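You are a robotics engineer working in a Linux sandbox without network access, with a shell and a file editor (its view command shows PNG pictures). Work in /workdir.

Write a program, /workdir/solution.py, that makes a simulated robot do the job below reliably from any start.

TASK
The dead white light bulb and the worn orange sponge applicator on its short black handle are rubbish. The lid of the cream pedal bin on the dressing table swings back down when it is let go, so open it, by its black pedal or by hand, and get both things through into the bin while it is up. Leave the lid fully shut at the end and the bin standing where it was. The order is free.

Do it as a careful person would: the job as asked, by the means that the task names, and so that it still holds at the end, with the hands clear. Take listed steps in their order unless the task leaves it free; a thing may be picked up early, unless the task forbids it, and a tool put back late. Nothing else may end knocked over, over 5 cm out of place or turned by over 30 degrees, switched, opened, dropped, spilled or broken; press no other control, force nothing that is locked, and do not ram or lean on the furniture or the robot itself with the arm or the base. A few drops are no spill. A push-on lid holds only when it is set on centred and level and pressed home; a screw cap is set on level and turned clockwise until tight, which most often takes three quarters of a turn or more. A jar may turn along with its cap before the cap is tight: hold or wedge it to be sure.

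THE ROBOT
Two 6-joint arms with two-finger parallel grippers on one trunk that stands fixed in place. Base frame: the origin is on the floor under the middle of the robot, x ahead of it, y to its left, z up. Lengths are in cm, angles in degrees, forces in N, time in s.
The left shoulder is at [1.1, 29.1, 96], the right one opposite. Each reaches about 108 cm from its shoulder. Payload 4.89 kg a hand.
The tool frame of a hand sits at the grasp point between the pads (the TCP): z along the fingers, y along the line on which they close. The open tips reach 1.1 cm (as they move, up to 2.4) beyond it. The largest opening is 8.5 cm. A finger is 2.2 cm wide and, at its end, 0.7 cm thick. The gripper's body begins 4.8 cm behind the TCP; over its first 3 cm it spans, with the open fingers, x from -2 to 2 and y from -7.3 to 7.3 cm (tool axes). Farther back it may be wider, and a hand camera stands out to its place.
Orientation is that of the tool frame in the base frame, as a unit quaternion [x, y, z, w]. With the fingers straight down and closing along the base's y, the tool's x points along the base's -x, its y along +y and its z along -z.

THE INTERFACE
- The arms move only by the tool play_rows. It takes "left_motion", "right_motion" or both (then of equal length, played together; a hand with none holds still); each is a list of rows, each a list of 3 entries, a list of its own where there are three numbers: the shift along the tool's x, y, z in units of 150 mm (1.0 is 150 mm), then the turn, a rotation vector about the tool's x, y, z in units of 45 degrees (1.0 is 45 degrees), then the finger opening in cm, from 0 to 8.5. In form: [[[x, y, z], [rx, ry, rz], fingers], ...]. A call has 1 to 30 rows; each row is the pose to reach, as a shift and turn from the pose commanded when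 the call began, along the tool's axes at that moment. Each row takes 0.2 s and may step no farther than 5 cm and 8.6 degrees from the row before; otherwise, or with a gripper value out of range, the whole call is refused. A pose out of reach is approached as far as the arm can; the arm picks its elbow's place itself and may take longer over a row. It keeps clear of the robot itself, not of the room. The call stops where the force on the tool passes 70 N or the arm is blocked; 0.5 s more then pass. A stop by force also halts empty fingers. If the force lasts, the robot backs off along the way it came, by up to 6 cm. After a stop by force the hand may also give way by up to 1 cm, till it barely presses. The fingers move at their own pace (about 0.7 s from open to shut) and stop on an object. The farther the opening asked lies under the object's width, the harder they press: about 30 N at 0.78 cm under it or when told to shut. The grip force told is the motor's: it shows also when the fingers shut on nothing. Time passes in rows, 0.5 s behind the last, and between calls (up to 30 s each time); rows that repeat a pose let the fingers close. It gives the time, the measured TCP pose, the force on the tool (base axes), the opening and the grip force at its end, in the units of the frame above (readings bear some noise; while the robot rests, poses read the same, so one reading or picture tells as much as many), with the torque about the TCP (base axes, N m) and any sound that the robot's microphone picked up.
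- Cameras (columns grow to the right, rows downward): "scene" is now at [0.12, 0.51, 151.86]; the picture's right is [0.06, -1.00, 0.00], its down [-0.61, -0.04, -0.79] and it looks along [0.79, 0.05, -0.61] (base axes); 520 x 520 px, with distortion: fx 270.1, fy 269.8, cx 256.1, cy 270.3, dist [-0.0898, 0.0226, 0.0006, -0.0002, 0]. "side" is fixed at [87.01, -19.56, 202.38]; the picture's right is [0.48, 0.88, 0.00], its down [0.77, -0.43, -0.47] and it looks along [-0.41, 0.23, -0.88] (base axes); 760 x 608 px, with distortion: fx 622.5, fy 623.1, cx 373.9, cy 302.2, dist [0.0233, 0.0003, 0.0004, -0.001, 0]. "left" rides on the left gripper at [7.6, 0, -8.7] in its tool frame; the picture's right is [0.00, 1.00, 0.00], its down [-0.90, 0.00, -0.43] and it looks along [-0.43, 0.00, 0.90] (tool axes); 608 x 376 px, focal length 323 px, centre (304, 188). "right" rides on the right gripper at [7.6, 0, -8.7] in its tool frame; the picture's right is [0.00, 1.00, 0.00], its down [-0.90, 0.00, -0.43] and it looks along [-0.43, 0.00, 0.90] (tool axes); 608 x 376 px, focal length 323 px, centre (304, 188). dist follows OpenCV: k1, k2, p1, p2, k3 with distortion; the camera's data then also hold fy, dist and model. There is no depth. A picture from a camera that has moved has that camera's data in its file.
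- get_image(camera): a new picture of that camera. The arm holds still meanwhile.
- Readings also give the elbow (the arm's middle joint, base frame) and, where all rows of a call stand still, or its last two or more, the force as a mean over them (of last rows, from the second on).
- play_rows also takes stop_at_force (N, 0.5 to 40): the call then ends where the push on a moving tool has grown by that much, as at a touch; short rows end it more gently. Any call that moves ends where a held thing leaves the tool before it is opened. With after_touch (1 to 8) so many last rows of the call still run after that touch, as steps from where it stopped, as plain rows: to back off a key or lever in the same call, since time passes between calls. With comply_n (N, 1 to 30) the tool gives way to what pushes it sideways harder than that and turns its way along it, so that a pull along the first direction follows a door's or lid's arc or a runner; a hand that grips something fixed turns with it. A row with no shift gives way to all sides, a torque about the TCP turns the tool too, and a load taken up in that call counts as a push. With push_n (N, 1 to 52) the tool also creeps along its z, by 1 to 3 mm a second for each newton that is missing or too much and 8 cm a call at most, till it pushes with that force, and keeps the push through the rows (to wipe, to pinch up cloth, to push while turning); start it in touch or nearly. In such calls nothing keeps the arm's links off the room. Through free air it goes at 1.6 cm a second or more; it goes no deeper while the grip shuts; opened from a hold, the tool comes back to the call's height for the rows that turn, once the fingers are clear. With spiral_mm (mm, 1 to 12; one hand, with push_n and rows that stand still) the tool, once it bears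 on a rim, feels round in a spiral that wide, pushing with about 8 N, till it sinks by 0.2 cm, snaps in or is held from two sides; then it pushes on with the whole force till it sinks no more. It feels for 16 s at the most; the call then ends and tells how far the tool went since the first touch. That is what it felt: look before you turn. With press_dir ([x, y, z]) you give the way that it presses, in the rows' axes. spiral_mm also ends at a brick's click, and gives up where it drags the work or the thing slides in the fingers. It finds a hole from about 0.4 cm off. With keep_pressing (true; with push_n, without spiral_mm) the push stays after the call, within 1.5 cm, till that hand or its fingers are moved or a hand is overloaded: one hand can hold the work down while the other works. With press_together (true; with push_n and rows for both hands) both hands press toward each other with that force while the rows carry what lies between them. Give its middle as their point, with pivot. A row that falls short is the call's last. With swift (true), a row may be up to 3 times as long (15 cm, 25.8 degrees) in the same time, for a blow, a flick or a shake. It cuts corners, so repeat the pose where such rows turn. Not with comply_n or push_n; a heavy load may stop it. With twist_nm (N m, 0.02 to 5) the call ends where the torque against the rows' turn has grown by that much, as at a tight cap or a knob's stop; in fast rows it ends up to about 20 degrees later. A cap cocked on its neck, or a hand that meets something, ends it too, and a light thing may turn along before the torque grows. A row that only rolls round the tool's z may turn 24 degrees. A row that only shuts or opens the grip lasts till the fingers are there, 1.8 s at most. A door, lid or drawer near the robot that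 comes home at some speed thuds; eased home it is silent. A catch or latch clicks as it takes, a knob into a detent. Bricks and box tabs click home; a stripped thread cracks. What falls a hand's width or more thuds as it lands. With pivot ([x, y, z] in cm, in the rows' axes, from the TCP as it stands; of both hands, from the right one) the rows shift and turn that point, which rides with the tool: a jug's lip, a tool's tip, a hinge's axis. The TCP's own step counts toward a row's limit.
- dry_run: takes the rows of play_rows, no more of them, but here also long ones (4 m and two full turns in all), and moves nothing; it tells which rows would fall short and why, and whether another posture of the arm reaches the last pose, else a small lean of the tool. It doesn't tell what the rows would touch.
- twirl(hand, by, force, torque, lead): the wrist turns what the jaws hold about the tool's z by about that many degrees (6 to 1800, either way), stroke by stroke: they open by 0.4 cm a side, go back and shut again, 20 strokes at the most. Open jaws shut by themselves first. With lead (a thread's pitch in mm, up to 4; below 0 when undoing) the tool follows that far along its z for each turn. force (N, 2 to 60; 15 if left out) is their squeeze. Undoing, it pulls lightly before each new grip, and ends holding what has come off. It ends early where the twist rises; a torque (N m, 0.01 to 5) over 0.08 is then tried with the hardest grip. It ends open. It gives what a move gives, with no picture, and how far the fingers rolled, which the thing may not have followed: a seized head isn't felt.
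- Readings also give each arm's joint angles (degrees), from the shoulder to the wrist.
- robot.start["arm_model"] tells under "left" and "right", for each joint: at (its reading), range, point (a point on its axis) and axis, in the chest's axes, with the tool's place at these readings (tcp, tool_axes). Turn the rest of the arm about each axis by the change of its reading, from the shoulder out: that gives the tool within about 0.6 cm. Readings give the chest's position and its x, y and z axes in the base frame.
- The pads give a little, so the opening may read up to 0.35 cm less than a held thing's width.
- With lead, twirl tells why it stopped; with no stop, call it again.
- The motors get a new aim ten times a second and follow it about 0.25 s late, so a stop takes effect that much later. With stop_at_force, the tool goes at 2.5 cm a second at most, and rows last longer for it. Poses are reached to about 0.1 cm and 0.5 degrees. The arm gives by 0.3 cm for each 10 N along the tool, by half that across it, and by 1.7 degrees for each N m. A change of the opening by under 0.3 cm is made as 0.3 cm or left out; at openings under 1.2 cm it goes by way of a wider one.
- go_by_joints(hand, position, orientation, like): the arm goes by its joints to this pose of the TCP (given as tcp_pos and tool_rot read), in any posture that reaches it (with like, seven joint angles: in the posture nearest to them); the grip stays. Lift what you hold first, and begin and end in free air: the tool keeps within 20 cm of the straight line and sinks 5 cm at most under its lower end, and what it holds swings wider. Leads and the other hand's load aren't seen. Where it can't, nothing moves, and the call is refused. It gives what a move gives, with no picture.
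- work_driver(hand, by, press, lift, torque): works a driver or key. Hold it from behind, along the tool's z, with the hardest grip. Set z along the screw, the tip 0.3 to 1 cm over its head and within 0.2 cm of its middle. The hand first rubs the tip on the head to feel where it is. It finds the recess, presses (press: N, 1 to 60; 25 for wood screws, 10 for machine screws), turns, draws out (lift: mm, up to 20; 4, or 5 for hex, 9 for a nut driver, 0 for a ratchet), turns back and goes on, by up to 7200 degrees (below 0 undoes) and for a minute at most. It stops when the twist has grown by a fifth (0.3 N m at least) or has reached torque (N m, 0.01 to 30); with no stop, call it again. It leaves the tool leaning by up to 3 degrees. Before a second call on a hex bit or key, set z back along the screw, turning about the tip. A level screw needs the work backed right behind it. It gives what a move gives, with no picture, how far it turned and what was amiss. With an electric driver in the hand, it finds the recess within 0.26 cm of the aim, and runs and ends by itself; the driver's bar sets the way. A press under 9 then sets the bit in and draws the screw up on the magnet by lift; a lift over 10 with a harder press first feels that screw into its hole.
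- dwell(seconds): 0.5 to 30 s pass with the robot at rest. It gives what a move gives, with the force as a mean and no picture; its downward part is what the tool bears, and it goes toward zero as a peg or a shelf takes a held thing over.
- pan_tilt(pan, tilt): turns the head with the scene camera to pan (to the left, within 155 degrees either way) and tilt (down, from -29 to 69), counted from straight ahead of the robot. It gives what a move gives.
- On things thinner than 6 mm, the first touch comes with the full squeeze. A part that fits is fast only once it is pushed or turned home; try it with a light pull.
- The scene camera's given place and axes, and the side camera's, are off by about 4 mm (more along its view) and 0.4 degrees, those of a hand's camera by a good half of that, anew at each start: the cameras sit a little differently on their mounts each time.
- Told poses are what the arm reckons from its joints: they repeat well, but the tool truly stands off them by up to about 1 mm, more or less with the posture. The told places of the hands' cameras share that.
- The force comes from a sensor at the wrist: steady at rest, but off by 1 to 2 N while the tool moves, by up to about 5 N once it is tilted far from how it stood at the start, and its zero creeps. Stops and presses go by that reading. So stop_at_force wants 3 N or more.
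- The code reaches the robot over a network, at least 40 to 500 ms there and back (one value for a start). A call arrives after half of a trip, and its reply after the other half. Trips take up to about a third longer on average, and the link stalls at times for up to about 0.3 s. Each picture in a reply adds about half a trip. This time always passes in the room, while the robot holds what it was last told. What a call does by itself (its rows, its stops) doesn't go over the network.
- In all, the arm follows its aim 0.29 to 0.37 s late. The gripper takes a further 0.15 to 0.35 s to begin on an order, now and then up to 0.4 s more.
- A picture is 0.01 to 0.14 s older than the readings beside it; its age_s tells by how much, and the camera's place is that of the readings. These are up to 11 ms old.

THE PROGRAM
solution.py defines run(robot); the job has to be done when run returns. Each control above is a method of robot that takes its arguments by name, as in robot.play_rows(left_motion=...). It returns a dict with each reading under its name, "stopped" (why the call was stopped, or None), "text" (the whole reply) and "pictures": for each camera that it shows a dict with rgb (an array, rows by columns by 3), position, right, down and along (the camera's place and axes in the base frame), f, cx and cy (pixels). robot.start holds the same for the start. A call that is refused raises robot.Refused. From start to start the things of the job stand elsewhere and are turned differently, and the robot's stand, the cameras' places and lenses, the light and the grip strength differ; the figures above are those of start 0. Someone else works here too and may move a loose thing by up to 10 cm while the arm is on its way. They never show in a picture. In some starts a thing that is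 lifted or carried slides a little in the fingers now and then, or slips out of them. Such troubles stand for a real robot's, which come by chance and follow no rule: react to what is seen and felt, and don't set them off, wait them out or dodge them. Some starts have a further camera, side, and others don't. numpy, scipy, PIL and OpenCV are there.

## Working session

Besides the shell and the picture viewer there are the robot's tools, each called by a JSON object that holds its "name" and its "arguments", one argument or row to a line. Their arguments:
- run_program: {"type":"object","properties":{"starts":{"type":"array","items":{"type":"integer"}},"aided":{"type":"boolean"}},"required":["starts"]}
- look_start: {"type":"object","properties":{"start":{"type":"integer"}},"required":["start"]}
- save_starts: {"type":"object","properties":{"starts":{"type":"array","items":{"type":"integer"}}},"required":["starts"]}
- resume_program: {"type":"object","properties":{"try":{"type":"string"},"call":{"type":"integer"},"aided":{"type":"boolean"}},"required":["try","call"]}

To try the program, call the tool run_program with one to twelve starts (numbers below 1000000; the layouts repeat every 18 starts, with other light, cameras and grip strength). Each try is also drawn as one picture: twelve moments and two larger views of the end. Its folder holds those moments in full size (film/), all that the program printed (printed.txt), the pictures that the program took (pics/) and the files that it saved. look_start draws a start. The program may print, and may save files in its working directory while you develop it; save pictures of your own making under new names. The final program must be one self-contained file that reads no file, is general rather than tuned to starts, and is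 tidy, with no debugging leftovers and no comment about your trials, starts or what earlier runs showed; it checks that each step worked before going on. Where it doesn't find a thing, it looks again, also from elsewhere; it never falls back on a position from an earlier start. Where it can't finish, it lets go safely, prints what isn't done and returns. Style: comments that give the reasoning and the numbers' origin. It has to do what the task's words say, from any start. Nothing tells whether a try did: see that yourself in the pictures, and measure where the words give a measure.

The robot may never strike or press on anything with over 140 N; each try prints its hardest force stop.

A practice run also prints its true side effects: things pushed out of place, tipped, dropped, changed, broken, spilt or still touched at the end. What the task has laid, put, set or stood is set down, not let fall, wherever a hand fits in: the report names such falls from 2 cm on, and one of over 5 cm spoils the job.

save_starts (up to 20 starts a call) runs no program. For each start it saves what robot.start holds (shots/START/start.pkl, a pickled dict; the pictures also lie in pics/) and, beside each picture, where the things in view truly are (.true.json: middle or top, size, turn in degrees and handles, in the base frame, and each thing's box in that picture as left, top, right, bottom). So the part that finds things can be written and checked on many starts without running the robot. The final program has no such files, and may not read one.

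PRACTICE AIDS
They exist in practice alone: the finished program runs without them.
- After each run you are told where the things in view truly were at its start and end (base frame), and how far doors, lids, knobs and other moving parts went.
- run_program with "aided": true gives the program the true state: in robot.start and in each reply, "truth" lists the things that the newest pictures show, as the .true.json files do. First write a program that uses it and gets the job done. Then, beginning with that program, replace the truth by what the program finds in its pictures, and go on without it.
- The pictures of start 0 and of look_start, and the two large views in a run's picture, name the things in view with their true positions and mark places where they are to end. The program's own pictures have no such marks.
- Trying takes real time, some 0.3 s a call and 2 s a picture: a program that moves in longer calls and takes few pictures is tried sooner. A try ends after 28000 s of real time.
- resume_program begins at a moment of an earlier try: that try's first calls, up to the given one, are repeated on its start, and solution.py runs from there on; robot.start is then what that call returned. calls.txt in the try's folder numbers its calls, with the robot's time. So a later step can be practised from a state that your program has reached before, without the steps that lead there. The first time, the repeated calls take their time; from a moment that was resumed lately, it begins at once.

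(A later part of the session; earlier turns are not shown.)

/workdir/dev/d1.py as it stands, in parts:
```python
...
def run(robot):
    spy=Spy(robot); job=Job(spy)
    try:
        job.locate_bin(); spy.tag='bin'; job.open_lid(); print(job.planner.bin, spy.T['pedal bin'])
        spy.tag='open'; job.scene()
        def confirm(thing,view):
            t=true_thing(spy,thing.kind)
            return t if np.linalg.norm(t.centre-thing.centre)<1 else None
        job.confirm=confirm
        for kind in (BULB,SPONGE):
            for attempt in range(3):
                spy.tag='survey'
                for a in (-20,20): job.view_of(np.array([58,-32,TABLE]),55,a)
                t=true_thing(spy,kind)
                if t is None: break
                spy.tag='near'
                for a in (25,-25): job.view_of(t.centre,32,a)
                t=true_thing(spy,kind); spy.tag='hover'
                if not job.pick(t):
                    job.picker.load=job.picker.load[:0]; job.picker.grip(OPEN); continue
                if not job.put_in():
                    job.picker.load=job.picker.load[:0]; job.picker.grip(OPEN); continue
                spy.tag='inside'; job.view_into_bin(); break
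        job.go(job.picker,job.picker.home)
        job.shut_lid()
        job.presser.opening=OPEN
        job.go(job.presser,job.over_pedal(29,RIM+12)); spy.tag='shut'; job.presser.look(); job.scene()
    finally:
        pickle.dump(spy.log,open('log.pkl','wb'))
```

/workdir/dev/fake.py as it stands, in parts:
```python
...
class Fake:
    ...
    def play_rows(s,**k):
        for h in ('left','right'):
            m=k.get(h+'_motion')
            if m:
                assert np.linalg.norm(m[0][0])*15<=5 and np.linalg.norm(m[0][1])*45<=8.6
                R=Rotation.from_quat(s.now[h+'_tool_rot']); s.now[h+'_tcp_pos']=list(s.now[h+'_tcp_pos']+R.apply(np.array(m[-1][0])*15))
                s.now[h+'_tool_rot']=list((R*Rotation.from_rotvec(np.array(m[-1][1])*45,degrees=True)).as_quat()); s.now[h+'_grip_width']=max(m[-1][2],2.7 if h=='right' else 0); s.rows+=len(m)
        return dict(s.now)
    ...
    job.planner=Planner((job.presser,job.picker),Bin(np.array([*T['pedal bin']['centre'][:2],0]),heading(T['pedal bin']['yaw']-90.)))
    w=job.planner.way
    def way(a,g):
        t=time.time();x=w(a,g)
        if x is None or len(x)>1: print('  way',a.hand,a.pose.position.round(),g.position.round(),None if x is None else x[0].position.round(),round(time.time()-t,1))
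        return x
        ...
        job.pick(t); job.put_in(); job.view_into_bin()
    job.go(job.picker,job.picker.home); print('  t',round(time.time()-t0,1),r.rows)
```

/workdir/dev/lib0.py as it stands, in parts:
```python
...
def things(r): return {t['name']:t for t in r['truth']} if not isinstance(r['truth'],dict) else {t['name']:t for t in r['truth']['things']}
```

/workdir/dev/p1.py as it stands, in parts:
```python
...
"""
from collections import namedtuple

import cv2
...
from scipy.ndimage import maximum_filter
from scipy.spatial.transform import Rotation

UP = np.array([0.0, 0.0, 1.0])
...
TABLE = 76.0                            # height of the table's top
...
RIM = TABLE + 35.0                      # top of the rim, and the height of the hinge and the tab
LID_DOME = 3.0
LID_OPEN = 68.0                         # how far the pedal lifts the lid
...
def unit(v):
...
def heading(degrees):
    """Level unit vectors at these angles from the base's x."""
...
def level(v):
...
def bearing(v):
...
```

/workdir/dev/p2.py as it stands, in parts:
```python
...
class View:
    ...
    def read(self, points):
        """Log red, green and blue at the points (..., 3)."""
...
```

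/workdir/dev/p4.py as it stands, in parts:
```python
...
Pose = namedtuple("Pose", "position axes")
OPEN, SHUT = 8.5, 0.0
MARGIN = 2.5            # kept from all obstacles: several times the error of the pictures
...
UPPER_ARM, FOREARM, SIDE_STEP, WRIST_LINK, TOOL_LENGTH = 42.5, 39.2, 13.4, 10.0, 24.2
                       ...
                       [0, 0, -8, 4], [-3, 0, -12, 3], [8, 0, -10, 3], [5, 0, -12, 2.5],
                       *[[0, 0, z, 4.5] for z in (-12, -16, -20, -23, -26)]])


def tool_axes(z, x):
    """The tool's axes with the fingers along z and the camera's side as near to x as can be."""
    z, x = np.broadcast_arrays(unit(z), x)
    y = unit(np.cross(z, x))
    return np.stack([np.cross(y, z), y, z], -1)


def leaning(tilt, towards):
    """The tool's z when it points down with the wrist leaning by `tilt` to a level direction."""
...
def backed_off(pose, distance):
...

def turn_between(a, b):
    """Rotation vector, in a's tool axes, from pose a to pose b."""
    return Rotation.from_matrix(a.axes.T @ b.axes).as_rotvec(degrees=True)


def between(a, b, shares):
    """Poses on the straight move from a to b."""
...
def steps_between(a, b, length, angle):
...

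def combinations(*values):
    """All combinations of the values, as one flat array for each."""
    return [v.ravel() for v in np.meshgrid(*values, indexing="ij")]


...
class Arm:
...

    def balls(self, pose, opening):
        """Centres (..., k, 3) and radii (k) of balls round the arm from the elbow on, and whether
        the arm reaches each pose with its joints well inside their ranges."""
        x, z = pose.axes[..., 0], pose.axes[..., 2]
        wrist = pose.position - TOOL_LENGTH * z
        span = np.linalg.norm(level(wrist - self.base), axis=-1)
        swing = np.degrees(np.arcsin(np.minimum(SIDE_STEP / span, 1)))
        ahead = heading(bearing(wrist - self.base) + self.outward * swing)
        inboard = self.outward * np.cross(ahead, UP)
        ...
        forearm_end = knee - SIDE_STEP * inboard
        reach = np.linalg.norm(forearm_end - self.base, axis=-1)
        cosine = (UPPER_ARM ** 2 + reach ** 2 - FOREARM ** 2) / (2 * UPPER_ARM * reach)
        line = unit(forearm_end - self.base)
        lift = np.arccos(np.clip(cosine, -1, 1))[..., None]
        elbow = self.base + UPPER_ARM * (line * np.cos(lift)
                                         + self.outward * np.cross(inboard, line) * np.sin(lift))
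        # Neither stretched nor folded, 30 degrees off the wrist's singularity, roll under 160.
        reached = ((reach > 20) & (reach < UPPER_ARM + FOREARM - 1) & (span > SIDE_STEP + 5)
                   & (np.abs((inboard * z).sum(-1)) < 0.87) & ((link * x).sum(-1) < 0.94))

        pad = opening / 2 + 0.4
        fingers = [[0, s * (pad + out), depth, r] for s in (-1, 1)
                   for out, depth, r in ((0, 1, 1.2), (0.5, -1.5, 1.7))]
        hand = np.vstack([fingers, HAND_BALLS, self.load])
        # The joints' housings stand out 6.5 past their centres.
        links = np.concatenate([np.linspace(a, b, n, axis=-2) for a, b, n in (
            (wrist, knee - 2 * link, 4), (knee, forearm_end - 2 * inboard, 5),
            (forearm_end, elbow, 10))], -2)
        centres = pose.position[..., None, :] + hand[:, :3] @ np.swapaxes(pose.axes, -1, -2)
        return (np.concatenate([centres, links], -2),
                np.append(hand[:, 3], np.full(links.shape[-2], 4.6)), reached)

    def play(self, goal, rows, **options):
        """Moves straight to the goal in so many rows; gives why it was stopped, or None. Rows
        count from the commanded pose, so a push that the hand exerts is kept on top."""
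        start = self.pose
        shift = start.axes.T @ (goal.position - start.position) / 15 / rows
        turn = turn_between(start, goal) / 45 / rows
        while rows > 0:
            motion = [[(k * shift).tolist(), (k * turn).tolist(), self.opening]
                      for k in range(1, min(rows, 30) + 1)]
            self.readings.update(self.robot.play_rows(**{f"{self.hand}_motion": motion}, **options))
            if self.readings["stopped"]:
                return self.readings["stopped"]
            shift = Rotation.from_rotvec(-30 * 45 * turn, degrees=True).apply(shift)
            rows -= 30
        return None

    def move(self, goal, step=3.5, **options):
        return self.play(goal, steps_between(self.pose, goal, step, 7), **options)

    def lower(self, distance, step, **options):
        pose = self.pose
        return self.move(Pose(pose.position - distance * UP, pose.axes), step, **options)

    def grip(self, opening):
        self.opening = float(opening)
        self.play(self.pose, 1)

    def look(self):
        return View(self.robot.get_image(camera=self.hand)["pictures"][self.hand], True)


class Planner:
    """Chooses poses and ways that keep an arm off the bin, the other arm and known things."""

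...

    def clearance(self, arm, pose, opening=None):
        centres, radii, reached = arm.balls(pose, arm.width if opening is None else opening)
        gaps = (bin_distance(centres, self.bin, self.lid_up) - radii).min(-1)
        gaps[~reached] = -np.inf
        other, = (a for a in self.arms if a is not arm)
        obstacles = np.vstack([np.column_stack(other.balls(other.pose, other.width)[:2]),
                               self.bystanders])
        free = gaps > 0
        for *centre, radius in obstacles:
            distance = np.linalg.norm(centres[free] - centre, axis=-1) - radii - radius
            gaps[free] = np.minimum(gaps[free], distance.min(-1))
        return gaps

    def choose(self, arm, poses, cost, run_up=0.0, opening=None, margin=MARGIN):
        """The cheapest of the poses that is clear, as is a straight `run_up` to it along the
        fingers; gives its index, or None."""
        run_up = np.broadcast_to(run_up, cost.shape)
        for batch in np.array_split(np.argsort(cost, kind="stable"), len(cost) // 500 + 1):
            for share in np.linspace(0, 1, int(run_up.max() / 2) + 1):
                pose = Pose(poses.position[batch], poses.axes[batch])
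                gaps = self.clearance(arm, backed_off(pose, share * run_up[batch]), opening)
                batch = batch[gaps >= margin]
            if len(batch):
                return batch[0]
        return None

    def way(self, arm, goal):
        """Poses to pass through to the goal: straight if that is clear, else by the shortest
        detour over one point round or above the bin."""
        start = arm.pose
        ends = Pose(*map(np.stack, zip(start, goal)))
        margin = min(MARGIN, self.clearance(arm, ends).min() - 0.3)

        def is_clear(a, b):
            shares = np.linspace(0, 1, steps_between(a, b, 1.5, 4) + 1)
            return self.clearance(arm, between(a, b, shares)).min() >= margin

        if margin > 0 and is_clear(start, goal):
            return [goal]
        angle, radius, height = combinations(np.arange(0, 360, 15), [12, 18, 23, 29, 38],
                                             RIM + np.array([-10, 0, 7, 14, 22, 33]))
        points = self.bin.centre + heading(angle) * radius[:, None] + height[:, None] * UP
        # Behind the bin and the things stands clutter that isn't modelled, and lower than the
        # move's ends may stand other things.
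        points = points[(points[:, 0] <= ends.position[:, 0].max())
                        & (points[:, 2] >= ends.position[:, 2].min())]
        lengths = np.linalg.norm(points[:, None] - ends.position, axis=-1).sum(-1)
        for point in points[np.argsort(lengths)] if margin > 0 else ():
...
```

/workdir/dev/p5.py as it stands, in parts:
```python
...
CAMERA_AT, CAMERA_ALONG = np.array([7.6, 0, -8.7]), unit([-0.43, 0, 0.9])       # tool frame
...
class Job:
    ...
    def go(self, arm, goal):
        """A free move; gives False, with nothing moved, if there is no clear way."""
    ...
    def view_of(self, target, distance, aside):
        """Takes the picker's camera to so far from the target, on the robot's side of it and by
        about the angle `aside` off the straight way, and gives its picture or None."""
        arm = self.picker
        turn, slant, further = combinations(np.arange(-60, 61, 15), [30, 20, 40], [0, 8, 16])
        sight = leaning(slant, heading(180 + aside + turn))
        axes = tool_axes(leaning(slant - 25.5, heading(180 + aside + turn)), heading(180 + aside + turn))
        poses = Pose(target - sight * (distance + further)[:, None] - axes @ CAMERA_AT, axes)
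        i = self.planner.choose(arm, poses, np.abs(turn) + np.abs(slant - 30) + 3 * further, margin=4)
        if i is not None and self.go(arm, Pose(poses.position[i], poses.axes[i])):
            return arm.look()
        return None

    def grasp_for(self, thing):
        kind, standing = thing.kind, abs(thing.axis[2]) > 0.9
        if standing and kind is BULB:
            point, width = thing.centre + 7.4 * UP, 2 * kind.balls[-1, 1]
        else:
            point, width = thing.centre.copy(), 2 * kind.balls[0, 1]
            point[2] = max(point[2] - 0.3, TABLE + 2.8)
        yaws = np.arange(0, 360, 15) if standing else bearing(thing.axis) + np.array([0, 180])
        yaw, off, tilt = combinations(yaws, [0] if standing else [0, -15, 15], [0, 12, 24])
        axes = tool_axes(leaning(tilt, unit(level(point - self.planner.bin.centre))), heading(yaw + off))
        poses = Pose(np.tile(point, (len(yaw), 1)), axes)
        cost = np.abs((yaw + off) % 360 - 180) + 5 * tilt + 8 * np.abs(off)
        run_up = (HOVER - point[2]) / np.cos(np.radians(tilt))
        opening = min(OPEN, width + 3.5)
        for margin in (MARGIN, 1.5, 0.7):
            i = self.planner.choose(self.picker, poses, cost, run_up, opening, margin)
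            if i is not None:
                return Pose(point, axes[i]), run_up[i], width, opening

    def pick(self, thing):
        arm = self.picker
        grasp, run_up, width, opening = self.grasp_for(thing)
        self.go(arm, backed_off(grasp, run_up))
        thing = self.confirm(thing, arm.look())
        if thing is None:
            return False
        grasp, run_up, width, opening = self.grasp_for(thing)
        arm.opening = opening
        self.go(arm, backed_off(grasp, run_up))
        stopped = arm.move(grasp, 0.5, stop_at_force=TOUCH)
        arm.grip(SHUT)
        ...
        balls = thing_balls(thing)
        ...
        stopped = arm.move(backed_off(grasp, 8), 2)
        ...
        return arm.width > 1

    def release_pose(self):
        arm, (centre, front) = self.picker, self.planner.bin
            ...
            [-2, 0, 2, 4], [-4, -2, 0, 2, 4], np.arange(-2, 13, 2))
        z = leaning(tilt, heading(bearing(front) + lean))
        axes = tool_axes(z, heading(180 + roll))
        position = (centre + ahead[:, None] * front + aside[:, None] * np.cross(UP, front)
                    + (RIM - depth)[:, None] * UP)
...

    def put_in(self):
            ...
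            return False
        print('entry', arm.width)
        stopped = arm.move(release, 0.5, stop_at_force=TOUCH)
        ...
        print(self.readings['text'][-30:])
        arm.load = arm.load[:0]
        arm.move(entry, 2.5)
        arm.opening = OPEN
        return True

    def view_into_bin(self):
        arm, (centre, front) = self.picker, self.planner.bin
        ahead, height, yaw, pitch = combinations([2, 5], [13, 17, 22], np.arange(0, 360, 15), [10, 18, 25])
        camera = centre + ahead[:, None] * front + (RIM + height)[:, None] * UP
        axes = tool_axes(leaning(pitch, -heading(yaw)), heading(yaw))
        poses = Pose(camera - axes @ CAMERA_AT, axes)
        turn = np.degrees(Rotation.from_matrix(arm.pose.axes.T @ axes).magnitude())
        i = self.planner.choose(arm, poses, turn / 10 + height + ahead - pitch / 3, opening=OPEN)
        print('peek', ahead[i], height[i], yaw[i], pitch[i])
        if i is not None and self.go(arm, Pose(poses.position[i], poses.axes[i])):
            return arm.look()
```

```bash
cd /workdir/dev; python3 - <<'E'
s=open('p4.py').read()
s=s.replace("(reach < UPPER_ARM + FOREARM - 1)","(reach < UPPER_ARM + FOREARM - 0.2)")
a=s.index("        free = gaps > 0"); 
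s=s[:a]+'''        free = gaps > 0
        distance = (cdist(centres[free].reshape(-1, 3), obstacles[:, :3]) - obstacles[:, 3]).min(-1)
        gaps[free] = np.minimum(gaps[free], (distance.reshape(-1, len(radii)) - radii).min(-1))
        return gaps

    def clear_poses(self, arm, poses, cost, run_up=0.0, opening=None, margin=MARGIN):
        """Yields, cheapest first, each pose that is clear, as is a straight run up to it along
        the fingers, together with the pose at which that run begins."""
        run_up = np.broadcast_to(run_up, cost.shape)
        for batch in np.array_split(np.argsort(cost, kind="stable"), len(cost) // 500 + 1):
            for share in np.linspace(0, 1, int(run_up.max() / 2) + 1):
                if len(batch):
                    pose = Pose(poses.position[batch], poses.axes[batch])
                    gaps = self.clearance(arm, backed_off(pose, share * run_up[batch]), opening)
                    batch = batch[gaps >= margin]
            for i in batch:
                pose = Pose(poses.position[i], poses.axes[i])
                yield pose, backed_off(pose, run_up[i])

    def way(self, arm, goal):
        """Poses to pass through to the goal, or None: straight if that is clear, else by the
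        shortest detour over a point round the bin."""
        start = arm.pose
        ends = Pose(*map(np.stack, zip(start, goal)))
        # A move that begins or ends close to something may stay as close, but no closer.
        margin = min(MARGIN, self.clearance(arm, ends).min() - 0.3)
        if margin < 0:
            return None

        def is_clear(a, b):
            shares = np.linspace(0, 1, steps_between(a, b, 1.5, 5) + 1)
            return self.clearance(arm, between(a, b, shares)).min() >= margin

        def leg(a, b):
            """Straight, or with the climb or the descent made apart."""
            if is_clear(a, b):
                return [b]
            low, high = sorted((a, b), key=lambda pose: pose.position[2])
            corner = Pose(level(low.position) + high.position * UP, low.axes)
            return [corner, b] if is_clear(a, corner) and is_clear(corner, b) else None

        direct = leg(start, goal)
        if direct:
            return direct
        angle, radius, height = combinations(np.arange(0, 360, 15), [12, 17, 22, 28, 38],
                                             RIM + np.array([-10, 7, 14, 22, 33]))
        points = self.bin.centre + heading(angle) * radius[:, None] + height[:, None] * UP
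        # Behind the bin and the things stands clutter that isn't modelled, and lower than the
        # move's ends may stand other things.
        points = points[(points[:, 0] <= ends.position[:, 0].max())
                        & (points[:, 2] >= ends.position[:, 2].min())]
        # The plain downward hand is among the turns because a long roll has to pass through it.
        turns = np.concatenate([between(start, goal, [1, 0.5, 0]).axes, [HAND_DOWN]])
        point, turn = combinations(np.arange(len(points)), np.arange(len(turns)))
        # Height counts for little: a way that hugs the bin keeps the load over the table.
        lengths = np.linalg.norm((points[:, None] - ends.position) * [1, 1, 0.5], axis=-1).sum(-1)
        for via, _ in self.clear_poses(arm, Pose(points[point], turns[turn]), lengths[point]):
            second = leg(via, goal)
            first = second and leg(start, via)
            if first:
                return first + second
        return None


'''
s=s.replace('''def tool_axes(z, x):''','''HAND_DOWN = np.diag([-1.0, 1.0, -1.0])      # fingers down, the camera towards the robot


def tool_axes(z, x):''').replace("(-12, -16, -20, -23, -26)]])\n\n\nHAND","(-12, -16, -20, -23, -26)]])\nHAND")
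open('p4.py','w').write(s)
s=open('p1.py').read()
s=s.replace("from scipy.spatial.transform","from scipy.spatial.distance import cdist\nfrom scipy.spatial.transform").replace("from collections import namedtuple","from collections import namedtuple\nfrom itertools import islice")
open('p1.py','w').write(s)
s=open('p5.py').read()
s=s.replace('''        i = self.planner.choose(arm, poses, np.abs(turn) + np.abs(slant - 30) + 3 * further, margin=4)
        if i is not None and self.go(arm, Pose(poses.position[i], poses.axes[i])):
            return arm.look()
''','''        cost = np.abs(turn) + np.abs(slant - 30) + 3 * further
        for pose, _ in islice(self.planner.clear_poses(arm, poses, cost, margin=4), 3):
            if self.go(arm, pose):
                return arm.look()
''')
s=s.replace('''            i = self.planner.choose(self.picker, poses, cost, run_up, opening, margin)
            if i is not None:
                return Pose(point, axes[i]), run_up[i], width, opening
''','''            for grasp, hover in self.planner.clear_poses(self.picker, poses, cost, run_up, opening, margin):
                return grasp, hover, width, opening
''').replace("grasp, run_up, width","grasp, hover, width").replace("backed_off(grasp, run_up)","hover")
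a=s.index("    def release_pose"); b=s.index("        print('entry'")
s=s[:a]+'''    def go_over_mouth(self):
        arm, (centre, front) = self.picker, self.planner.bin
        tilt, lean, roll, ahead, aside, depth = combinations(
            [20, 30, 40, 50], np.arange(-90, 91, 15), np.arange(-40, 41, 20),
            [-2, 0, 2, 4], [-4, -2, 0, 2, 4], np.arange(-2, 13, 2))
        lean = bearing(front) + lean
        z = leaning(tilt, heading(lean))
        axes = tool_axes(z, -heading(lean + roll))
        position = (centre + ahead[:, None] * front + aside[:, None] * np.cross(UP, front)
                    + (RIM - depth)[:, None] * UP)
        load = position[:, None] + arm.load[:, :3] @ np.swapaxes(axes, 1, 2)
        run_up = (RIM + MARGIN - (load[..., 2] - arm.load[:, 3]).min(1)) / -z[:, 2]
        cost = np.abs(roll) / 20 + np.hypot(ahead, aside) / 2 + np.abs(tilt - 25) / 10 - depth
        clear = self.planner.clear_poses(arm, Pose(position, axes), cost, run_up, arm.width + 2.5)
        for release, entry in islice(clear, 0, 50, 10):
            print('release', (release.position-centre).round(), release.axes[:,2].round(2), release.axes[:,0].round(2))
            if self.go(arm, entry):
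                return release, entry
            if arm.width < 1:
                break
        return None, None

    def put_in(self):
        arm = self.picker
        release, entry = self.go_over_mouth()
        if release is None:
            print('lost or no way', arm.pose.position, arm.width, self.readings['stopped'])
            return False
'''+s[b:]
s=s.replace('''        arm.load = arm.load[:0]
        arm.move(entry, 2.5)
''','''        arm.load = arm.load[:0]
        self.robot.tag = 'inside'; arm.look()
        arm.move(entry, 2.5); arm.look()
''')
s=s[:s.index("    def view_into_bin")]+"\n"
open('p5.py','w').write(s)
E
sed -i 's/; job.view_into_bin()//' fake.py d1.py; sed -i 's/None if x is None else x\[0\].position.round()/None if x is None else [y.position.round() for y in x[:-1]]/' fake.py
python3 fake.py | grep -v -E 'grasp|lifted|^entry|^in |head pan|^$|\]\]$|^\]' | sed 's/array//g; s/  */ /g' | cut -c1-110 | head -150
```

```text
--- 0 [63.6 6. 0. ] 100.99999999999999
release [ -4. -1. 113.] [ 0.76 -0.05 -0.64] [ 0.64 -0.04 0.77]
 way right [ 60. -28. 94.] [ 49. 6. 122.] [([ 60., -28., 125.]), ([ 42., 0., 125.])] 0.1
 way right [ 49. 6. 122.] [ 40. -25. 116.] [([ 39., -8., 118.])] 0.1
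 way right [ 49. -14. 98.] [ 59. -18. 91.] [([ 59., -18., 98.])] 0.0
release [ -4. -1. 113.] [ 0.76 -0.05 -0.64] [ 0.64 -0.04 0.77]
 way right [ 59. -18. 88.] [ 55. 6. 117.] [([ 31., -13., 118.])] 0.7
 way right [ 55. 6. 117.] [ 35. -16. 146.] [([ 47., 2., 125.])] 0.0
 t 1.4 317
--- 1 [65.9 10.8 0. ] 108.00000000000001
release [ -2. -1. 111.] [ 0.64 0.03 -0.77] [0.76 0.04 0.64]
 way right [ 57. -40. 94.] [ 54. 10. 123.] None 0.7
release [ -4. 1. 113.] [ 0.75 -0.16 -0.64] [ 0.63 -0.13 0.77]
 way right [ 57. -40. 94.] [ 51. 14. 122.] [([ 57., -40., 125.]), ([ 49., 6., 125.])] 0.0
 way right [ 51. 14. 122.] [ 40. -25. 116.] [([ 47., -0., 118.])] 0.0
release [ -2. -1. 111.] [ 0.64 0.03 -0.77] [0.76 0.04 0.64]
 way right [ 57. -53. 88.] [ 59. 10. 118.] None 0.8
release [ -3. 3. 113.] [ 0.57 -0.51 -0.64] [ 0.48 -0.43 0.77]
 way right [ 57. -53. 88.] [ 59. 17. 117.] [([ 50., -5., 101.]), ([ 50., -5., 117.])] 0.0
 way right [ 59. 17. 117.] [ 36. -15. 146.] [([ 47., -0., 133.])] 0.0
 t 2.1 324
--- 2 [57.5 13.9 0. ] 130.0
release [ 0. 0. 111.] [ 0.63 0.11 -0.77] [0.75 0.13 0.64]
 way right [ 63. -21. 94.] [ 48. 12. 123.] None 0.9
release [ -1. 2. 111.] [ 0.63 0.11 -0.77] [ 0.76 -0.3 0.58]
 way right [ 63. -21. 94.] [ 47. 14. 123.] [([ 42., -2., 125.])] 0.2
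 way right [ 47. 14. 123.] [ 40. -25. 116.] [([ 43., -10., 123.]), ([ 43., -10., 118.])] 0.0
release [ 0. 0. 111.] [ 0.63 0.11 -0.77] [0.75 0.13 0.64]
 way right [ 44. -36. 88.] [ 52. 13. 118.] None 0.9
release [ -6. 0. 111.] [ 0.34 -0.03 -0.94] [ 0.94 -0.08 0.34]
 way right [ 44. -36. 88.] [ 49. 15. 118.] [([ 43., 5., 118.]), ([ 43., 5., 118.])] 0.1
 way right [ 49. 15. 118.] [ 37. -10. 146.] [([ 46., 11., 125.])] 0.0
 t 2.6 304
--- 3 [60.1 8.9 0. ] 146.00000000000003
release [ 0. 0. 107.] [ 0.47 -0.16 -0.87] [ 0.82 -0.28 0.5 ]
 way right [ 60. -42. 94.] [ 51. 12. 123.] [([ 53., -18., 101.]), ([ 53., -18., 123.])] 0.0
 way right [ 51. 12. 123.] [ 40. -25. 116.] [([ 45., -7., 118.])] 0.0
release [ 3. 1. 105.] [ 0.49 0.1 -0.87] [0.85 0.17 0.5 ]
 way right [ 48. -39. 88.] [ 56. 8. 118.] None 0.9
release [ 4. 2. 105.] [ 0.45 0.22 -0.87] [0.25 0.9 0.36]
 way right [ 48. -39. 88.] [ 57. 8. 118.] [([ 48., -39., 118.]), ([ 52., 0., 118.])] 0.0
 way right [ 57. 8. 118.] [ 33. -21. 148.] [([ 50., 3., 125.])] 0.0
 t 1.3 334
--- 4 [69.4 3. 0. ] 126.0
release [ 0. 0. 107.] [ 0.5 0.05 -0.87] [0.86 0.09 0.5 ]
 way right [ 57. -36. 94.] [ 60. 2. 123.] None 0.7
release [ -2. -1. 111.] [ 0.46 -0.2 -0.87] [0.89 0.03 0.46]
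 way right [ 57. -36. 94.] [ 61. 5. 123.] [([ 54., -13., 118.]), ([ 54., -13., 123.])] 0.0
 way right [ 61. 5. 123.] [ 40. -25. 116.] [([ 50., -8., 118.])] 0.0
release [ 0. 0. 107.] [ 0.5 0.05 -0.87] [0.86 0.09 0.5 ]
 way right [ 56. -27. 88.] [ 63. 2. 118.] None 0.8
release [ -1. 2. 111.] [ 0.5 0.05 -0.87] [0.86 0.09 0.5 ]
 way right [ 56. -27. 88.] [ 64. 4. 118.] None 0.8
release [ -1. 2. 111.] [ 0.49 -0.08 -0.87] [ 0.73 -0.51 0.46]
 way right [ 56. -27. 88.] [ 64. 5. 118.] [([ 50., -8., 101.]), ([ 50., -8., 118.])] 0.1
 way right [ 64. 5. 118.] [ 34. -18. 146.] [([ 53., -1., 125.])] 0.0
 t 3.0 312
--- 5 [62.7 18.5 0. ] 170.0
release [ 2. -0. 101.] [ 0.32 0.12 -0.94] [0.43 0.87 0.26]
 way right [ 65. -24. 94.] [ 57. 15. 124.] [([ 63., -10., 101.]), ([ 63., -10., 124.])] 0.0
release [ 2. -0. 101.] [ 0.32 0.12 -0.94] [0.43 0.87 0.26]
 way right [ 53. -22. 88.] [ 59. 16. 118.] [([ 55., -9., 101.]), ([ 55., -9., 118.])] 0.0
 t 0.2 328
--- 6 [72.9 4. 0. ] 134.0
 way left [ 38. 9. 146.] [ 53. 25. 123.] None 0.0
 way left [ 38. 9. 146.] [59. 18. 90.] None 0.0
release [ 0. 0. 107.] [ 0.48 -0.14 -0.87] [ 0.83 -0.24 0.5 ]
 way right [ 60. -42. 94.] [ 64. 7. 123.] [([ 59., -20., 101.]), ([ 59., -20., 123.])] 0.0
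 way right [ 64. 7. 123.] [ 40. -25. 116.] [([ 54., -7., 118.])] 0.0
release [ 3. -0. 105.] [ 0.5 -0.01 -0.87] [ 0.87 -0.02 0.5 ]
 way right [ 60. -23. 88.] [ 68. 4. 118.] [([ 60., -23., 118.]), ([ 58., -5., 118.])] 0.0
 way right [ 68. 4. 118.] [ 34. -18. 146.] [([ 49., -10., 133.])] 0.0
 t 0.3 353
--- 7 [63.6 -1.9 0. ] 170.0
release [ 2. -0. 101.] [ 0.26 -0.22 -0.94] [ 0.44 -0.84 0.32]
 way right [ 53. -47. 94.] [ 59. 3. 124.] [([ 54., -39., 101.]), ([ 54., -39., 124.])] 0.0
release [ 2. -0. 101.] [ 0.26 -0.22 -0.94] [ 0.44 -0.84 0.32]
 way right [ 43. -27. 88.] [ 61. 2. 118.] [([ 44., -22., 101.]), ([ 44., -22., 118.])] 0.0
 t 0.2 339
--- 8 [67.7 12.3 0. ] 127.99999999999997
release [ 0. 0. 107.] [ 0.5 0.07 -0.87] [0.86 0.12 0.5 ]
 way right [ 60. -27. 94.] [ 58. 11. 123.] None 0.7
release [ -1. 2. 111.] [ 0.64 -0.08 -0.77] [ 0.76 -0.09 0.64]
 way right [ 60. -27. 94.] [ 57. 15. 123.] [([ 52., -3., 118.]), ([ 52., -3., 123.])] 0.1
 way right [ 57. 15. 123.] [ 40. -25. 116.] [([ 48., -7., 118.])] 0.0
release [ 0. 0. 107.] [ 0.5 0.07 -0.87] [0.86 0.12 0.5 ]
 way right [ 61. -12. 88.] [ 62. 11. 118.] None 0.7
release [ 0. 3. 109.] [ 0.64 0.09 -0.77] [ 0.74 -0.33 0.58]
 way right [ 61. -12. 88.] [ 61. 14. 118.] [([ 52., -3., 101.]), ([ 52., -3., 118.])] 0.0
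 t 1.9 320
--- 9 [61.5 8.3 0. ] 103.00000000000001
release [ -4. -1. 113.] [ 0.77 -0.03 -0.64] [ 0.64 -0.02 0.77]
 way right [ 57. -41. 94.] [ 47. 8. 122.] [([ 40., 3., 125.])] 0.2
 way right [ 47. 8. 122.] [ 40. -25. 116.] [([ 47., 8., 125.]), ([ 45., 4., 125.])] 0.1
release [ -4. -1. 113.] [ 0.77 -0.03 -0.64] [ 0.64 -0.02 0.77]
 way right [ 67. -30. 88.] [ 53. 8. 117.] [([ 67., -30., 125.]), ([ 42., -3., 125.])] 0.2
 way right [ 53. 8. 117.] [ 35. -17. 146.] [([ 42., -3., 125.])] 0.0
 t 0.9 314
--- 10 [71.4 19.6 0. ] 96.99999999999999
release [ -4. 1. 113.] [ 0.76 0.09 -0.64] [0.64 0.08 0.77]
 way right [53. -8. 94.] [ 57. 20. 122.] None 0.4
lost or no way [52.6 -7.9 94.25] 2.7 None
release [ -4. 1. 113.] [ 0.76 0.09 -0.64] [0.64 0.08 0.77]
 way right [ 61. -42. 88.] [ 62. 20. 117.] None 0.6
lost or no way [ 61. -42.4 88.1] 2.7 None
 t 1.4 164
--- 11 [59.3 20.3 0. ] 122.0
release [ -2. -1. 111.] [ 0.61 0.19 -0.77] [0.73 0.22 0.64]
 way right [ 56. -37. 94.] [ 48. 16. 123.] None 0.7
release [ -2. -1. 113.] [ 0.77 0.03 -0.64] [0.64 0.02 0.77]
 way right [ 56. -37. 94.] [ 47. 19. 122.] None 0.7
release [ -3. -2. 113.] [ 0.63 -0.14 -0.77] [0.77 0.26 0.58]
 way right [ 56. -37. 94.] [ 48. 20. 123.] None 0.6
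release [ -4. -0. 113.] [ 0.77 0.03 -0.64] [0.64 0.02 0.77]
 way right [ 56. -37. 94.] [ 45. 20. 122.] None 0.8
lost or no way [ 55.8 -37.3 94.25] 2.7 None
release [ -2. -1. 111.] [ 0.61 0.19 -0.77] [0.73 0.22 0.64]
 way right [ 54. -10. 88.] [ 52. 18. 118.] None 0.7
release [ -3. -2. 113.] [ 0.63 -0.14 -0.77] [ 0.75 -0.17 0.64]
 way right [ 54. -10. 88.] [ 52. 19. 118.] [([ 44., 5., 101.]), ([ 44., 5., 118.])] 0.0
 way right [ 52. 19. 118.] [ 37. -11. 146.] [([ 47., 8., 125.])] 0.0
 t 4.1 215
--- 12 [69.1 -1.7 0. ] 114.99999999999997
release [ 0. 0. 111.] [ 0.64 -0.06 -0.77] [ 0.76 -0.07 0.64]
 way right [ 56. -43. 94.] [ 59. -1. 123.] [([ 56., -43., 125.]), ([ 53., -6., 125.])] 0.1
 way right [ 59. -1. 123.] [ 40. -25. 116.] [([ 50., -13., 118.])] 0.0
release [ 0. 0. 111.] [ 0.64 -0.06 -0.77] [ 0.76 -0.07 0.64]
 way right [ 48. -39. 88.] [ 64. -1. 118.] [([ 54., -10., 118.])] 0.0
 t 0.5 308
--- 13 [67.9 11.1 0. ] 144.0
release [ 0. 0. 107.] [ 0.47 -0.18 -0.87] [ 0.81 -0.31 0.5 ]
 way right [ 52. -36. 94.] [ 59. 14. 123.] [([ 54., -13., 101.]), ([ 54., -13., 123.])] 0.0
release [ 3. 0. 105.] [ 0.49 0.08 -0.87] [0.86 0.14 0.5 ]
 way right [ 61. -11. 88.] [ 63. 10. 118.] None 0.7
release [ 4. 2. 105.] [ 0.46 0.2 -0.87] [0.29 0.89 0.36]
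 way right [ 61. -11. 88.] [ 65. 10. 118.] [([ 61., -11., 118.]), ([ 56., -1., 118.])] 0.0
 way right [ 65. 10. 118.] [ 37. -12. 146.] [([ 58., 5., 125.])] 0.0
 t 1.1 336
--- 14 [63.7 12.1 0. ] 171.00000000000003
release [ 2. -0. 101.] [ 0.31 -0.14 -0.94] [ 0.65 -0.69 0.32]
 way right [ 47. -13. 94.] [ 58. 15. 124.] [([ 48., -3., 101.]), ([ 48., -3., 124.])] 0.0
release [ 2. -0. 101.] [ 0.27 -0.22 -0.94] [ 0.45 -0.83 0.32]
 way right [ 60. -39. 88.] [ 61. 16. 118.] [([ 56., -15., 101.]), ([ 56., -15., 118.])] 0.0
 t 0.2 337
--- 15 [64.4 5.7 0. ] 167.99999999999997
release [ 2. -0. 101.] [ 0.3 -0.16 -0.94] [ 0.62 -0.72 0.32]
 way right [ 48. -17. 94.] [ 59. 9. 124.] [([ 49., -10., 101.]), ([ 49., -10., 124.])] 0.0
release [ 2. -0. 101.] [ 0.25 -0.23 -0.94] [ 0.41 -0.85 0.32]
 way right [ 62. -51. 88.] [ 62. 9. 118.] [([ 57., -21., 101.]), ([ 57., -21., 118.])] 0.0
 t 0.2 335
```

```bash
cd /workdir/dev; python3 - <<'E'
s=open('p4.py').read()
a=s.index("def turn_between"); b=s.index("def combinations")
s=s[:a]+s[b:]
s=s.replace("HAND_DOWN = np.diag([-1.0, 1.0, -1.0])      # fingers down, the camera towards the robot\n","")
a=s.index("    def balls(self"); b=s.index("        pad = opening")
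s=s[:a]+'''    def wrist(self, position, z):
        """For the TCP's place and the fingers' direction: the wrist's centre, the normal of the
        forearm's plane towards the robot's middle, and the direction of the link into the wrist."""
        centre = position - TOOL_LENGTH * z
        span = np.linalg.norm(level(centre - self.base), axis=-1)
        swing = np.degrees(np.arcsin(np.minimum(SIDE_STEP / span, 1)))
        inboard = heading(bearing(centre - self.base) + self.outward * (swing - 90))
        return centre, inboard, unit(self.outward * np.cross(inboard, z))

    def roll(self, pose):
        """The last joint's angle: 0 with the camera on the side of the link into the wrist."""
        link = self.wrist(pose.position, pose.axes[..., 2])[2]
        return np.degrees(np.arctan2((link * pose.axes[..., 1]).sum(-1),
                                     -(link * pose.axes[..., 0]).sum(-1)))

    def between(self, a, b, shares):
        """Poses on the straight move from a to b. The last joint turns evenly, so the move never
        takes a short way round that would cross that joint's stop."""
        shares = np.asarray(shares)[:, None]
        position = a.position + shares * (b.position - a.position)
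        z = unit(a.axes[:, 2] + shares * (b.axes[:, 2] - a.axes[:, 2]))
        roll = np.radians(self.roll(a) + shares * (self.roll(b) - self.roll(a)))
        link = self.wrist(position, z)[2]
        return Pose(position, tool_axes(z, -link * np.cos(roll) - np.cross(z, link) * np.sin(roll)))

    def path(self, a, b, length, angle):
        """The move from a (left out) to b, in steps of at most that length and angle."""
        turns = Rotation.from_matrix(self.between(a, b, np.linspace(0, 1, 11)).axes)
        steps = max(np.linalg.norm(b.position - a.position) / length,
                    10 * np.degrees((turns[:-1].inv() * turns[1:]).magnitude().max()) / angle)
        return self.between(a, b, np.linspace(0, 1, int(steps) + 2)[1:])

    def balls(self, pose, opening):
        """Centres (..., k, 3) and radii (k) of balls round the arm from the elbow on, and the
        reach that is left over; that is -inf where a joint would be near its limits."""
        z = pose.axes[..., 2]
        wrist, inboard, link = self.wrist(pose.position, z)
        knee = wrist - WRIST_LINK * link
        forearm_end = knee - SIDE_STEP * inboard
        reach = np.linalg.norm(forearm_end - self.base, axis=-1)
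        cosine = (UPPER_ARM ** 2 + reach ** 2 - FOREARM ** 2) / (2 * UPPER_ARM * reach)
        line = unit(forearm_end - self.base)
        lift = np.arccos(np.clip(cosine, -1, 1))[..., None]
        elbow = self.base + UPPER_ARM * (line * np.cos(lift)
                                         + self.outward * np.cross(inboard, line) * np.sin(lift))
        # Not folded up, 30 degrees off the wrist's singularity and 10 off the last joint's stop.
        easy = ((reach > 20) & (np.linalg.norm(level(wrist - self.base), axis=-1) > SIDE_STEP + 5)
                & (np.abs((inboard * z).sum(-1)) < 0.87) & (np.abs(self.roll(pose)) < 165))
        spare = np.where(easy, UPPER_ARM + FOREARM - reach, -np.inf)

'''+s[b:]
s=s.replace("4.6)), reached)","4.6)), spare)")
a=s.index("    def play("); b=s.index("    def lower(")
s=s[:a]+'''    def move(self, goal, step=3.5, **options):
        """Moves straight to the goal, `step` a row; gives why it was stopped, or None. Rows count
        from the commanded pose, so a push that the hand exerts is kept on top."""
        origin = self.pose
        path = self.path(origin, goal, step, 7.5)
        # Calls of up to 23 rows keep the rotation vectors under half a turn.
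        for rows in np.array_split(np.arange(len(path.position)), len(path.position) // 24 + 1):
            shifts = (path.position[rows] - origin.position) @ origin.axes / 15
            turns = Rotation.from_matrix(origin.axes.T @ path.axes[rows]).as_rotvec(degrees=True) / 45
            motion = [[s, t, self.opening] for s, t in zip(shifts.tolist(), turns.tolist())]
            self.readings.update(self.robot.play_rows(**{f"{self.hand}_motion": motion}, **options))
            if self.readings["stopped"]:
                return self.readings["stopped"]
            origin = Pose(path.position[rows[-1]], path.axes[rows[-1]])
        return None

'''+s[b:]
s=s.replace("self.play(self.pose, 1)","self.move(self.pose)")
s=s.replace('''    def clearance(self, arm, pose, opening=None):
        centres, radii, reached = arm''','''    def clearance(self, arm, pose, opening=None, spare_reach=-0.5):
        """The smallest gap at each pose. An arm may begin at full stretch, hence the default."""
        centres, radii, spare = arm''').replace("gaps[~reached] = -np.inf","gaps[spare < spare_reach] = -np.inf")
s=s.replace("share * run_up[batch]), opening)","share * run_up[batch]), opening, 1)")
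s=s.replace('''            shares = np.linspace(0, 1, steps_between(a, b, 1.5, 5) + 1)
            return self.clearance(arm, between(a, b, shares)).min() >= margin''','''            return self.clearance(arm, arm.path(a, b, 1.5, 5)).min() >= margin''')
s=s.replace('''        # The plain downward hand is among the turns because a long roll has to pass through it.
        turns = np.concatenate([between(start, goal, [1, 0.5, 0]).axes, [HAND_DOWN]])
''','''        turns = arm.between(start, goal, [1, 0.5, 0]).axes
''')
open('p4.py','w').write(s)
s=open('p5.py').read()
s=s.replace("[20, 30, 40, 50], np.arange(-90, 91, 15), np.arange(-40, 41, 20),","[15, 25, 35, 45], np.arange(-90, 91, 15), np.arange(0, 360, 30),")
s=s.replace('''        lean = bearing(front) + lean
        z = leaning(tilt, heading(lean))
        axes = tool_axes(z, -heading(lean + roll))
''','''        z = leaning(tilt, heading(bearing(front) + lean))
        axes = tool_axes(z, heading(roll))
''')
s=s.replace('''        cost = np.abs(roll) / 20 + np.hypot(ahead, aside) / 2 + np.abs(tilt - 25) / 10 - depth
        clear = self.planner.clear_poses(arm, Pose(position, axes), cost''','''        poses = Pose(position, axes)
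        cost = np.abs(arm.roll(poses) - arm.roll(arm.pose)) / 20 + np.hypot(ahead, aside) / 4 + tilt / 20 - depth
        clear = self.planner.clear_poses(arm, poses, cost''')
s=s.replace('''        self.robot.tag = 'inside'; arm.look()
        arm.move(entry, 2.5); arm.look()
''','''        arm.move(entry, 2.5)
''')
s=s.rstrip()+'''

    def view_into_bin(self):
        arm, (centre, front) = self.picker, self.planner.bin
        ahead, aside, height, yaw, pitch = combinations(
            [0, 3, 6], [-4, 0, 4], [16, 20, 25], np.arange(0, 360, 15), [-10, 0, 10])
        camera = (centre + ahead[:, None] * front + aside[:, None] * np.cross(UP, front)
                  + (RIM + height)[:, None] * UP)
        sight = tool_axes(centre + BIN_FLOOR * UP - camera, heading(yaw))
        axes = sight @ Rotation.from_euler("y", 25.5 + pitch[:, None], degrees=True).as_matrix()
        poses = Pose(camera - axes @ CAMERA_AT, axes)
        cost = (np.abs(arm.roll(poses) - arm.roll(arm.pose)) / 20 + height / 2 + np.hypot(ahead, aside)
                + np.abs(pitch) / 5)
        for pose, _ in islice(self.planner.clear_poses(arm, poses, cost, opening=OPEN, margin=3), 0, 30, 5):
            print('peek', (pose.position-centre).round(), pose.axes[:,2].round(2), arm.roll(pose).round())
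            if self.go(arm, pose):
                return arm.look()
        return None


'''
s=s.replace("release.axes[:,0].round(2))","arm.roll(release).round())")
open('p5.py','w').write(s)
s=open('p1.py').read()
s=s.replace("LID_DOME = 3.0","BIN_FLOOR = TABLE + 2.0\nLID_DOME = 3.0")
open('p1.py','w').write(s)
s=open('fake.py').read()
s=s.replace("    job.go(job.picker,job.picker.home)","    job.view_into_bin(); job.go(job.picker,job.picker.home)")
s=s.replace("                assert np.linalg.norm(m[0][0])*15<=5 and np.linalg.norm(m[0][1])*45<=8.6\n","""                P=np.array([[0,0,0]]+[x[0] for x in m])*15; Q=Rotation.from_rotvec(np.array([[0,0,0]]+[x[1] for x in m])*45,degrees=True)
                assert np.linalg.norm(np.diff(P,axis=0),axis=1).max()<=5 and np.degrees((Q[:-1].inv()*Q[1:]).magnitude()).max()<=8.6 and len(m)<=30
                s.worst=max(getattr(s,'worst',0),np.linalg.norm(np.diff(Q.as_rotvec(degrees=True),axis=0),axis=1).max())
""").replace("r.rows)","r.rows,round(r.worst,1))").replace("    w=job.planner.way","    if n==0: print(job.presser.roll(job.presser.pose),job.picker.roll(job.picker.pose))\n    w=job.planner.way")
open('fake.py','w').write(s)
E
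python3 fake.py | grep -v -E 'grasp|lifted|^entry|^in |head pan|^$|\]\]$|^\]' | sed 's/array//g; s/  */ /g' | cut -c1-110 > /tmp/o.txt; grep -E '^ t|None|lost' /tmp/o.txt; head -42 /tmp/o.txt; grep -E 'release|peek' /tmp/o.txt | tail -n +10 | awk 'NR%3!=2'
```

```text
 t 1.3 294 7.4
 t 1.4 288 7.6
 t 1.0 285 7.4
 t 0.8 290 7.5
 t 0.7 274 7.7
 t 0.5 302 7.4
 t 0.7 281 7.7
 t 0.5 320 7.5
 t 0.8 297 7.7
 t 1.5 284 7.5
lost or no way [52.6 -7.9 94.25] 2.7 None
lost or no way [ 61. -42.4 88.1] 2.7 None
 t 1.4 212 7.4
 t 0.9 290 7.7
 t 0.8 280 7.6
 t 0.6 308 7.5
 t 0.5 299 7.5
 t 0.4 328 7.5
 t 1.1 297 7.4
 t 0.6 357 7.6
-20.80254892260305 21.95053228882805
--- 0 [63.6 6. 0. ] 100.99999999999999
release [ -4. 1. 113.] [ 0.71 -0.05 -0.71] 30.0
 way right [ 60. -28. 94.] [ 50. 8. 122.] [([ 60., -28., 125.]), ([ 45., -5., 125.]), ([ 50., 8., 125.])] 0.1
 way right [ 49. -14. 98.] [ 59. -18. 91.] [([ 50., -18., 101.])] 0.0
release [ -4. 1. 113.] [ 0.71 -0.05 -0.71] 30.0
 way right [ 59. -18. 88.] [ 55. 8. 117.] [([ 45., -5., 101.]), ([ 45., -5., 117.])] 0.1
peek [ -3. 3. 120.] [ 0.43 -0.16 -0.89] -128.0
 way right [ 55. 8. 117.] [ 60. 9. 120.] [([ 52., 9., 118.])] 0.0
 way right [ 60. 9. 120.] [ 35. -16. 146.] [([ 52., 9., 125.])] 0.2
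 t 1.3 294 7.4
--- 1 [65.9 10.8 0. ] 108.00000000000001
release [ -5. 3. 113.] [ 0.4 0.13 -0.91] 38.0
 way right [ 57. -40. 94.] [ 56. 12. 124.] [([ 57., -40., 125.]), ([ 49., 6., 125.])] 0.1
 way right [ 56. 12. 124.] [ 40. -25. 116.] [([ 47., -0., 118.])] 0.1
release [ -4. 1. 113.] [ 0.42 0.02 -0.91] 36.0
 way right [ 57. -53. 88.] [ 59. 11. 118.] [([ 49., 6., 118.])] 0.2
peek [ -3. 4. 120.] [ 0.39 -0.26 -0.88] -109.0
 way right [ 59. 11. 118.] [ 62. 15. 120.] [([ 54., 14., 118.])] 0.0
 way right [ 62. 15. 120.] [ 36. -15. 146.] [([ 54., 14., 125.])] 0.1
 t 1.4 288 7.6
--- 2 [57.5 13.9 0. ] 130.0
release [ -2. -1. 111.] [ 0.42 0.07 -0.91] 40.0
 way right [ 63. -21. 94.] [ 50. 12. 124.] [([ 63., -21., 125.]), ([ 46., -5., 125.])] 0.1
release [ -4. -1. 111.] [ 0.25 0.04 -0.97] 10.0
 way right [ 44. -36. 88.] [ 51. 13. 118.] [([ 43., 5., 118.])] 0.1
peek [ -4. 3. 116.] [ 0.45 -0.15 -0.88] -119.0
 way right [ 51. 13. 118.] [ 53. 16. 116.] [([ 46., 14., 118.])] 0.0
 way right [ 53. 16. 116.] [ 37. -10. 146.] [([ 43., 5., 133.])] 0.1
 t 1.0 285 7.4
--- 3 [60.1 8.9 0. ] 146.00000000000003
release [ 2. -1. 107.] [ 0.42 -0.03 -0.91] -56.0
 way right [ 60. -42. 94.] [ 54. 8. 124.] [([ 60., -42., 125.]), ([ 50., 3., 125.])] 0.1
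release [ -1. -2. 109.] [ 0.24 -0.08 -0.97] -25.0
 way right [ 48. -39. 88.] [ 57. 8. 118.] [([ 48., -3., 118.])] 0.1
peek [ -4. 3. 116.] [ 0.35 -0.33 -0.88] -89.0
 t 0.8 290 7.5
--- 4 [69.4 3. 0. ] 126.0
release [ -3. 0. 109.] [ 0.26 0.03 -0.97] 28.0
 way right [ 57. -36. 94.] [ 63. 3. 124.] [([ 54., -13., 118.]), ([ 54., -13., 124.])] 0.1
release [ -3. 0. 109.] [ 0.24 0.09 -0.97] 28.0
 way right [ 56. -27. 88.] [ 64. 3. 118.] [([ 55., -6., 118.]), ([ 55., -6., 118.])] 0.1
release [ 2. -1. 107.] [ 0.42 -0.03 -0.91] -56.0
peek [ -4. 3. 116.] [ 0.35 -0.33 -0.88] -89.0
release [ -3. 0. 109.] [ 0.26 0.03 -0.97] 28.0
peek [ -4. 4. 116.] [ 0.34 -0.35 -0.87] -98.0
release [ 0. 0. 109.] [ 0.24 0.09 -0.97] 8.0
peek [ -4. -2. 116.] [ 0.27 0.36 -0.89] 156.0
release [ -0. -3. 109.] [ 0.41 -0.12 -0.91] -36.0
peek [ -4. 4. 116.] [ 0.34 -0.34 -0.87] -99.0
release [ 2. -0. 105.] [ 0.24 -0.35 -0.91] -57.0
peek [ -3. 3. 116.] [ 0.17 -0.43 -0.89] -66.0
release [ -2. -1. 111.] [ 0.42 -0.05 -0.91] 1.0
peek [ -4. 3. 116.] [ 0.41 -0.26 -0.88] -109.0
release [ -4. 1. 113.] [ 0.69 0.16 -0.71] 39.0
peek [ -4. 3. 120.] [ 0.43 -0.16 -0.89] -125.0
peek [ -5. 4. 120.] [ 0.63 0.07 -0.77] -160.0
release [ -3. -2. 111.] [ 0.42 0.01 -0.91] 43.0
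peek [ -7. 2. 116.] [ 0.46 -0.22 -0.86] -98.0
release [ -1. -3. 111.] [ 0.54 -0.2 -0.82] -12.0
peek [ -4. 4. 116.] [ 0.4 -0.26 -0.88] -119.0
release [ 0. 0. 109.] [ 0.26 0.04 -0.97] 33.0
peek [ -5. 3. 116.] [ 0.42 -0.25 -0.87] -110.0
release [ 2. 2. 103.] [ 0.26 -0.04 -0.97] -54.0
peek [ -4. 3. 116.] [ 0.36 -0.31 -0.88] -90.0
release [ 2. 2. 103.] [ 0.25 -0.05 -0.97] -58.0
peek [ -4. 3. 116.] [ 0.27 -0.38 -0.88] -77.0
release [ -4. 1. 113.] [ 0.69 0.16 -0.71] 43.0
peek [ -7. 2. 120.] [ 0.49 -0.14 -0.86] -119.0
release [ 2. 2. 101.] [ 0.39 0.17 -0.91] -140.0
peek [ -5. 0. 116.] [ 0.48 -0.01 -0.87] -138.0
```

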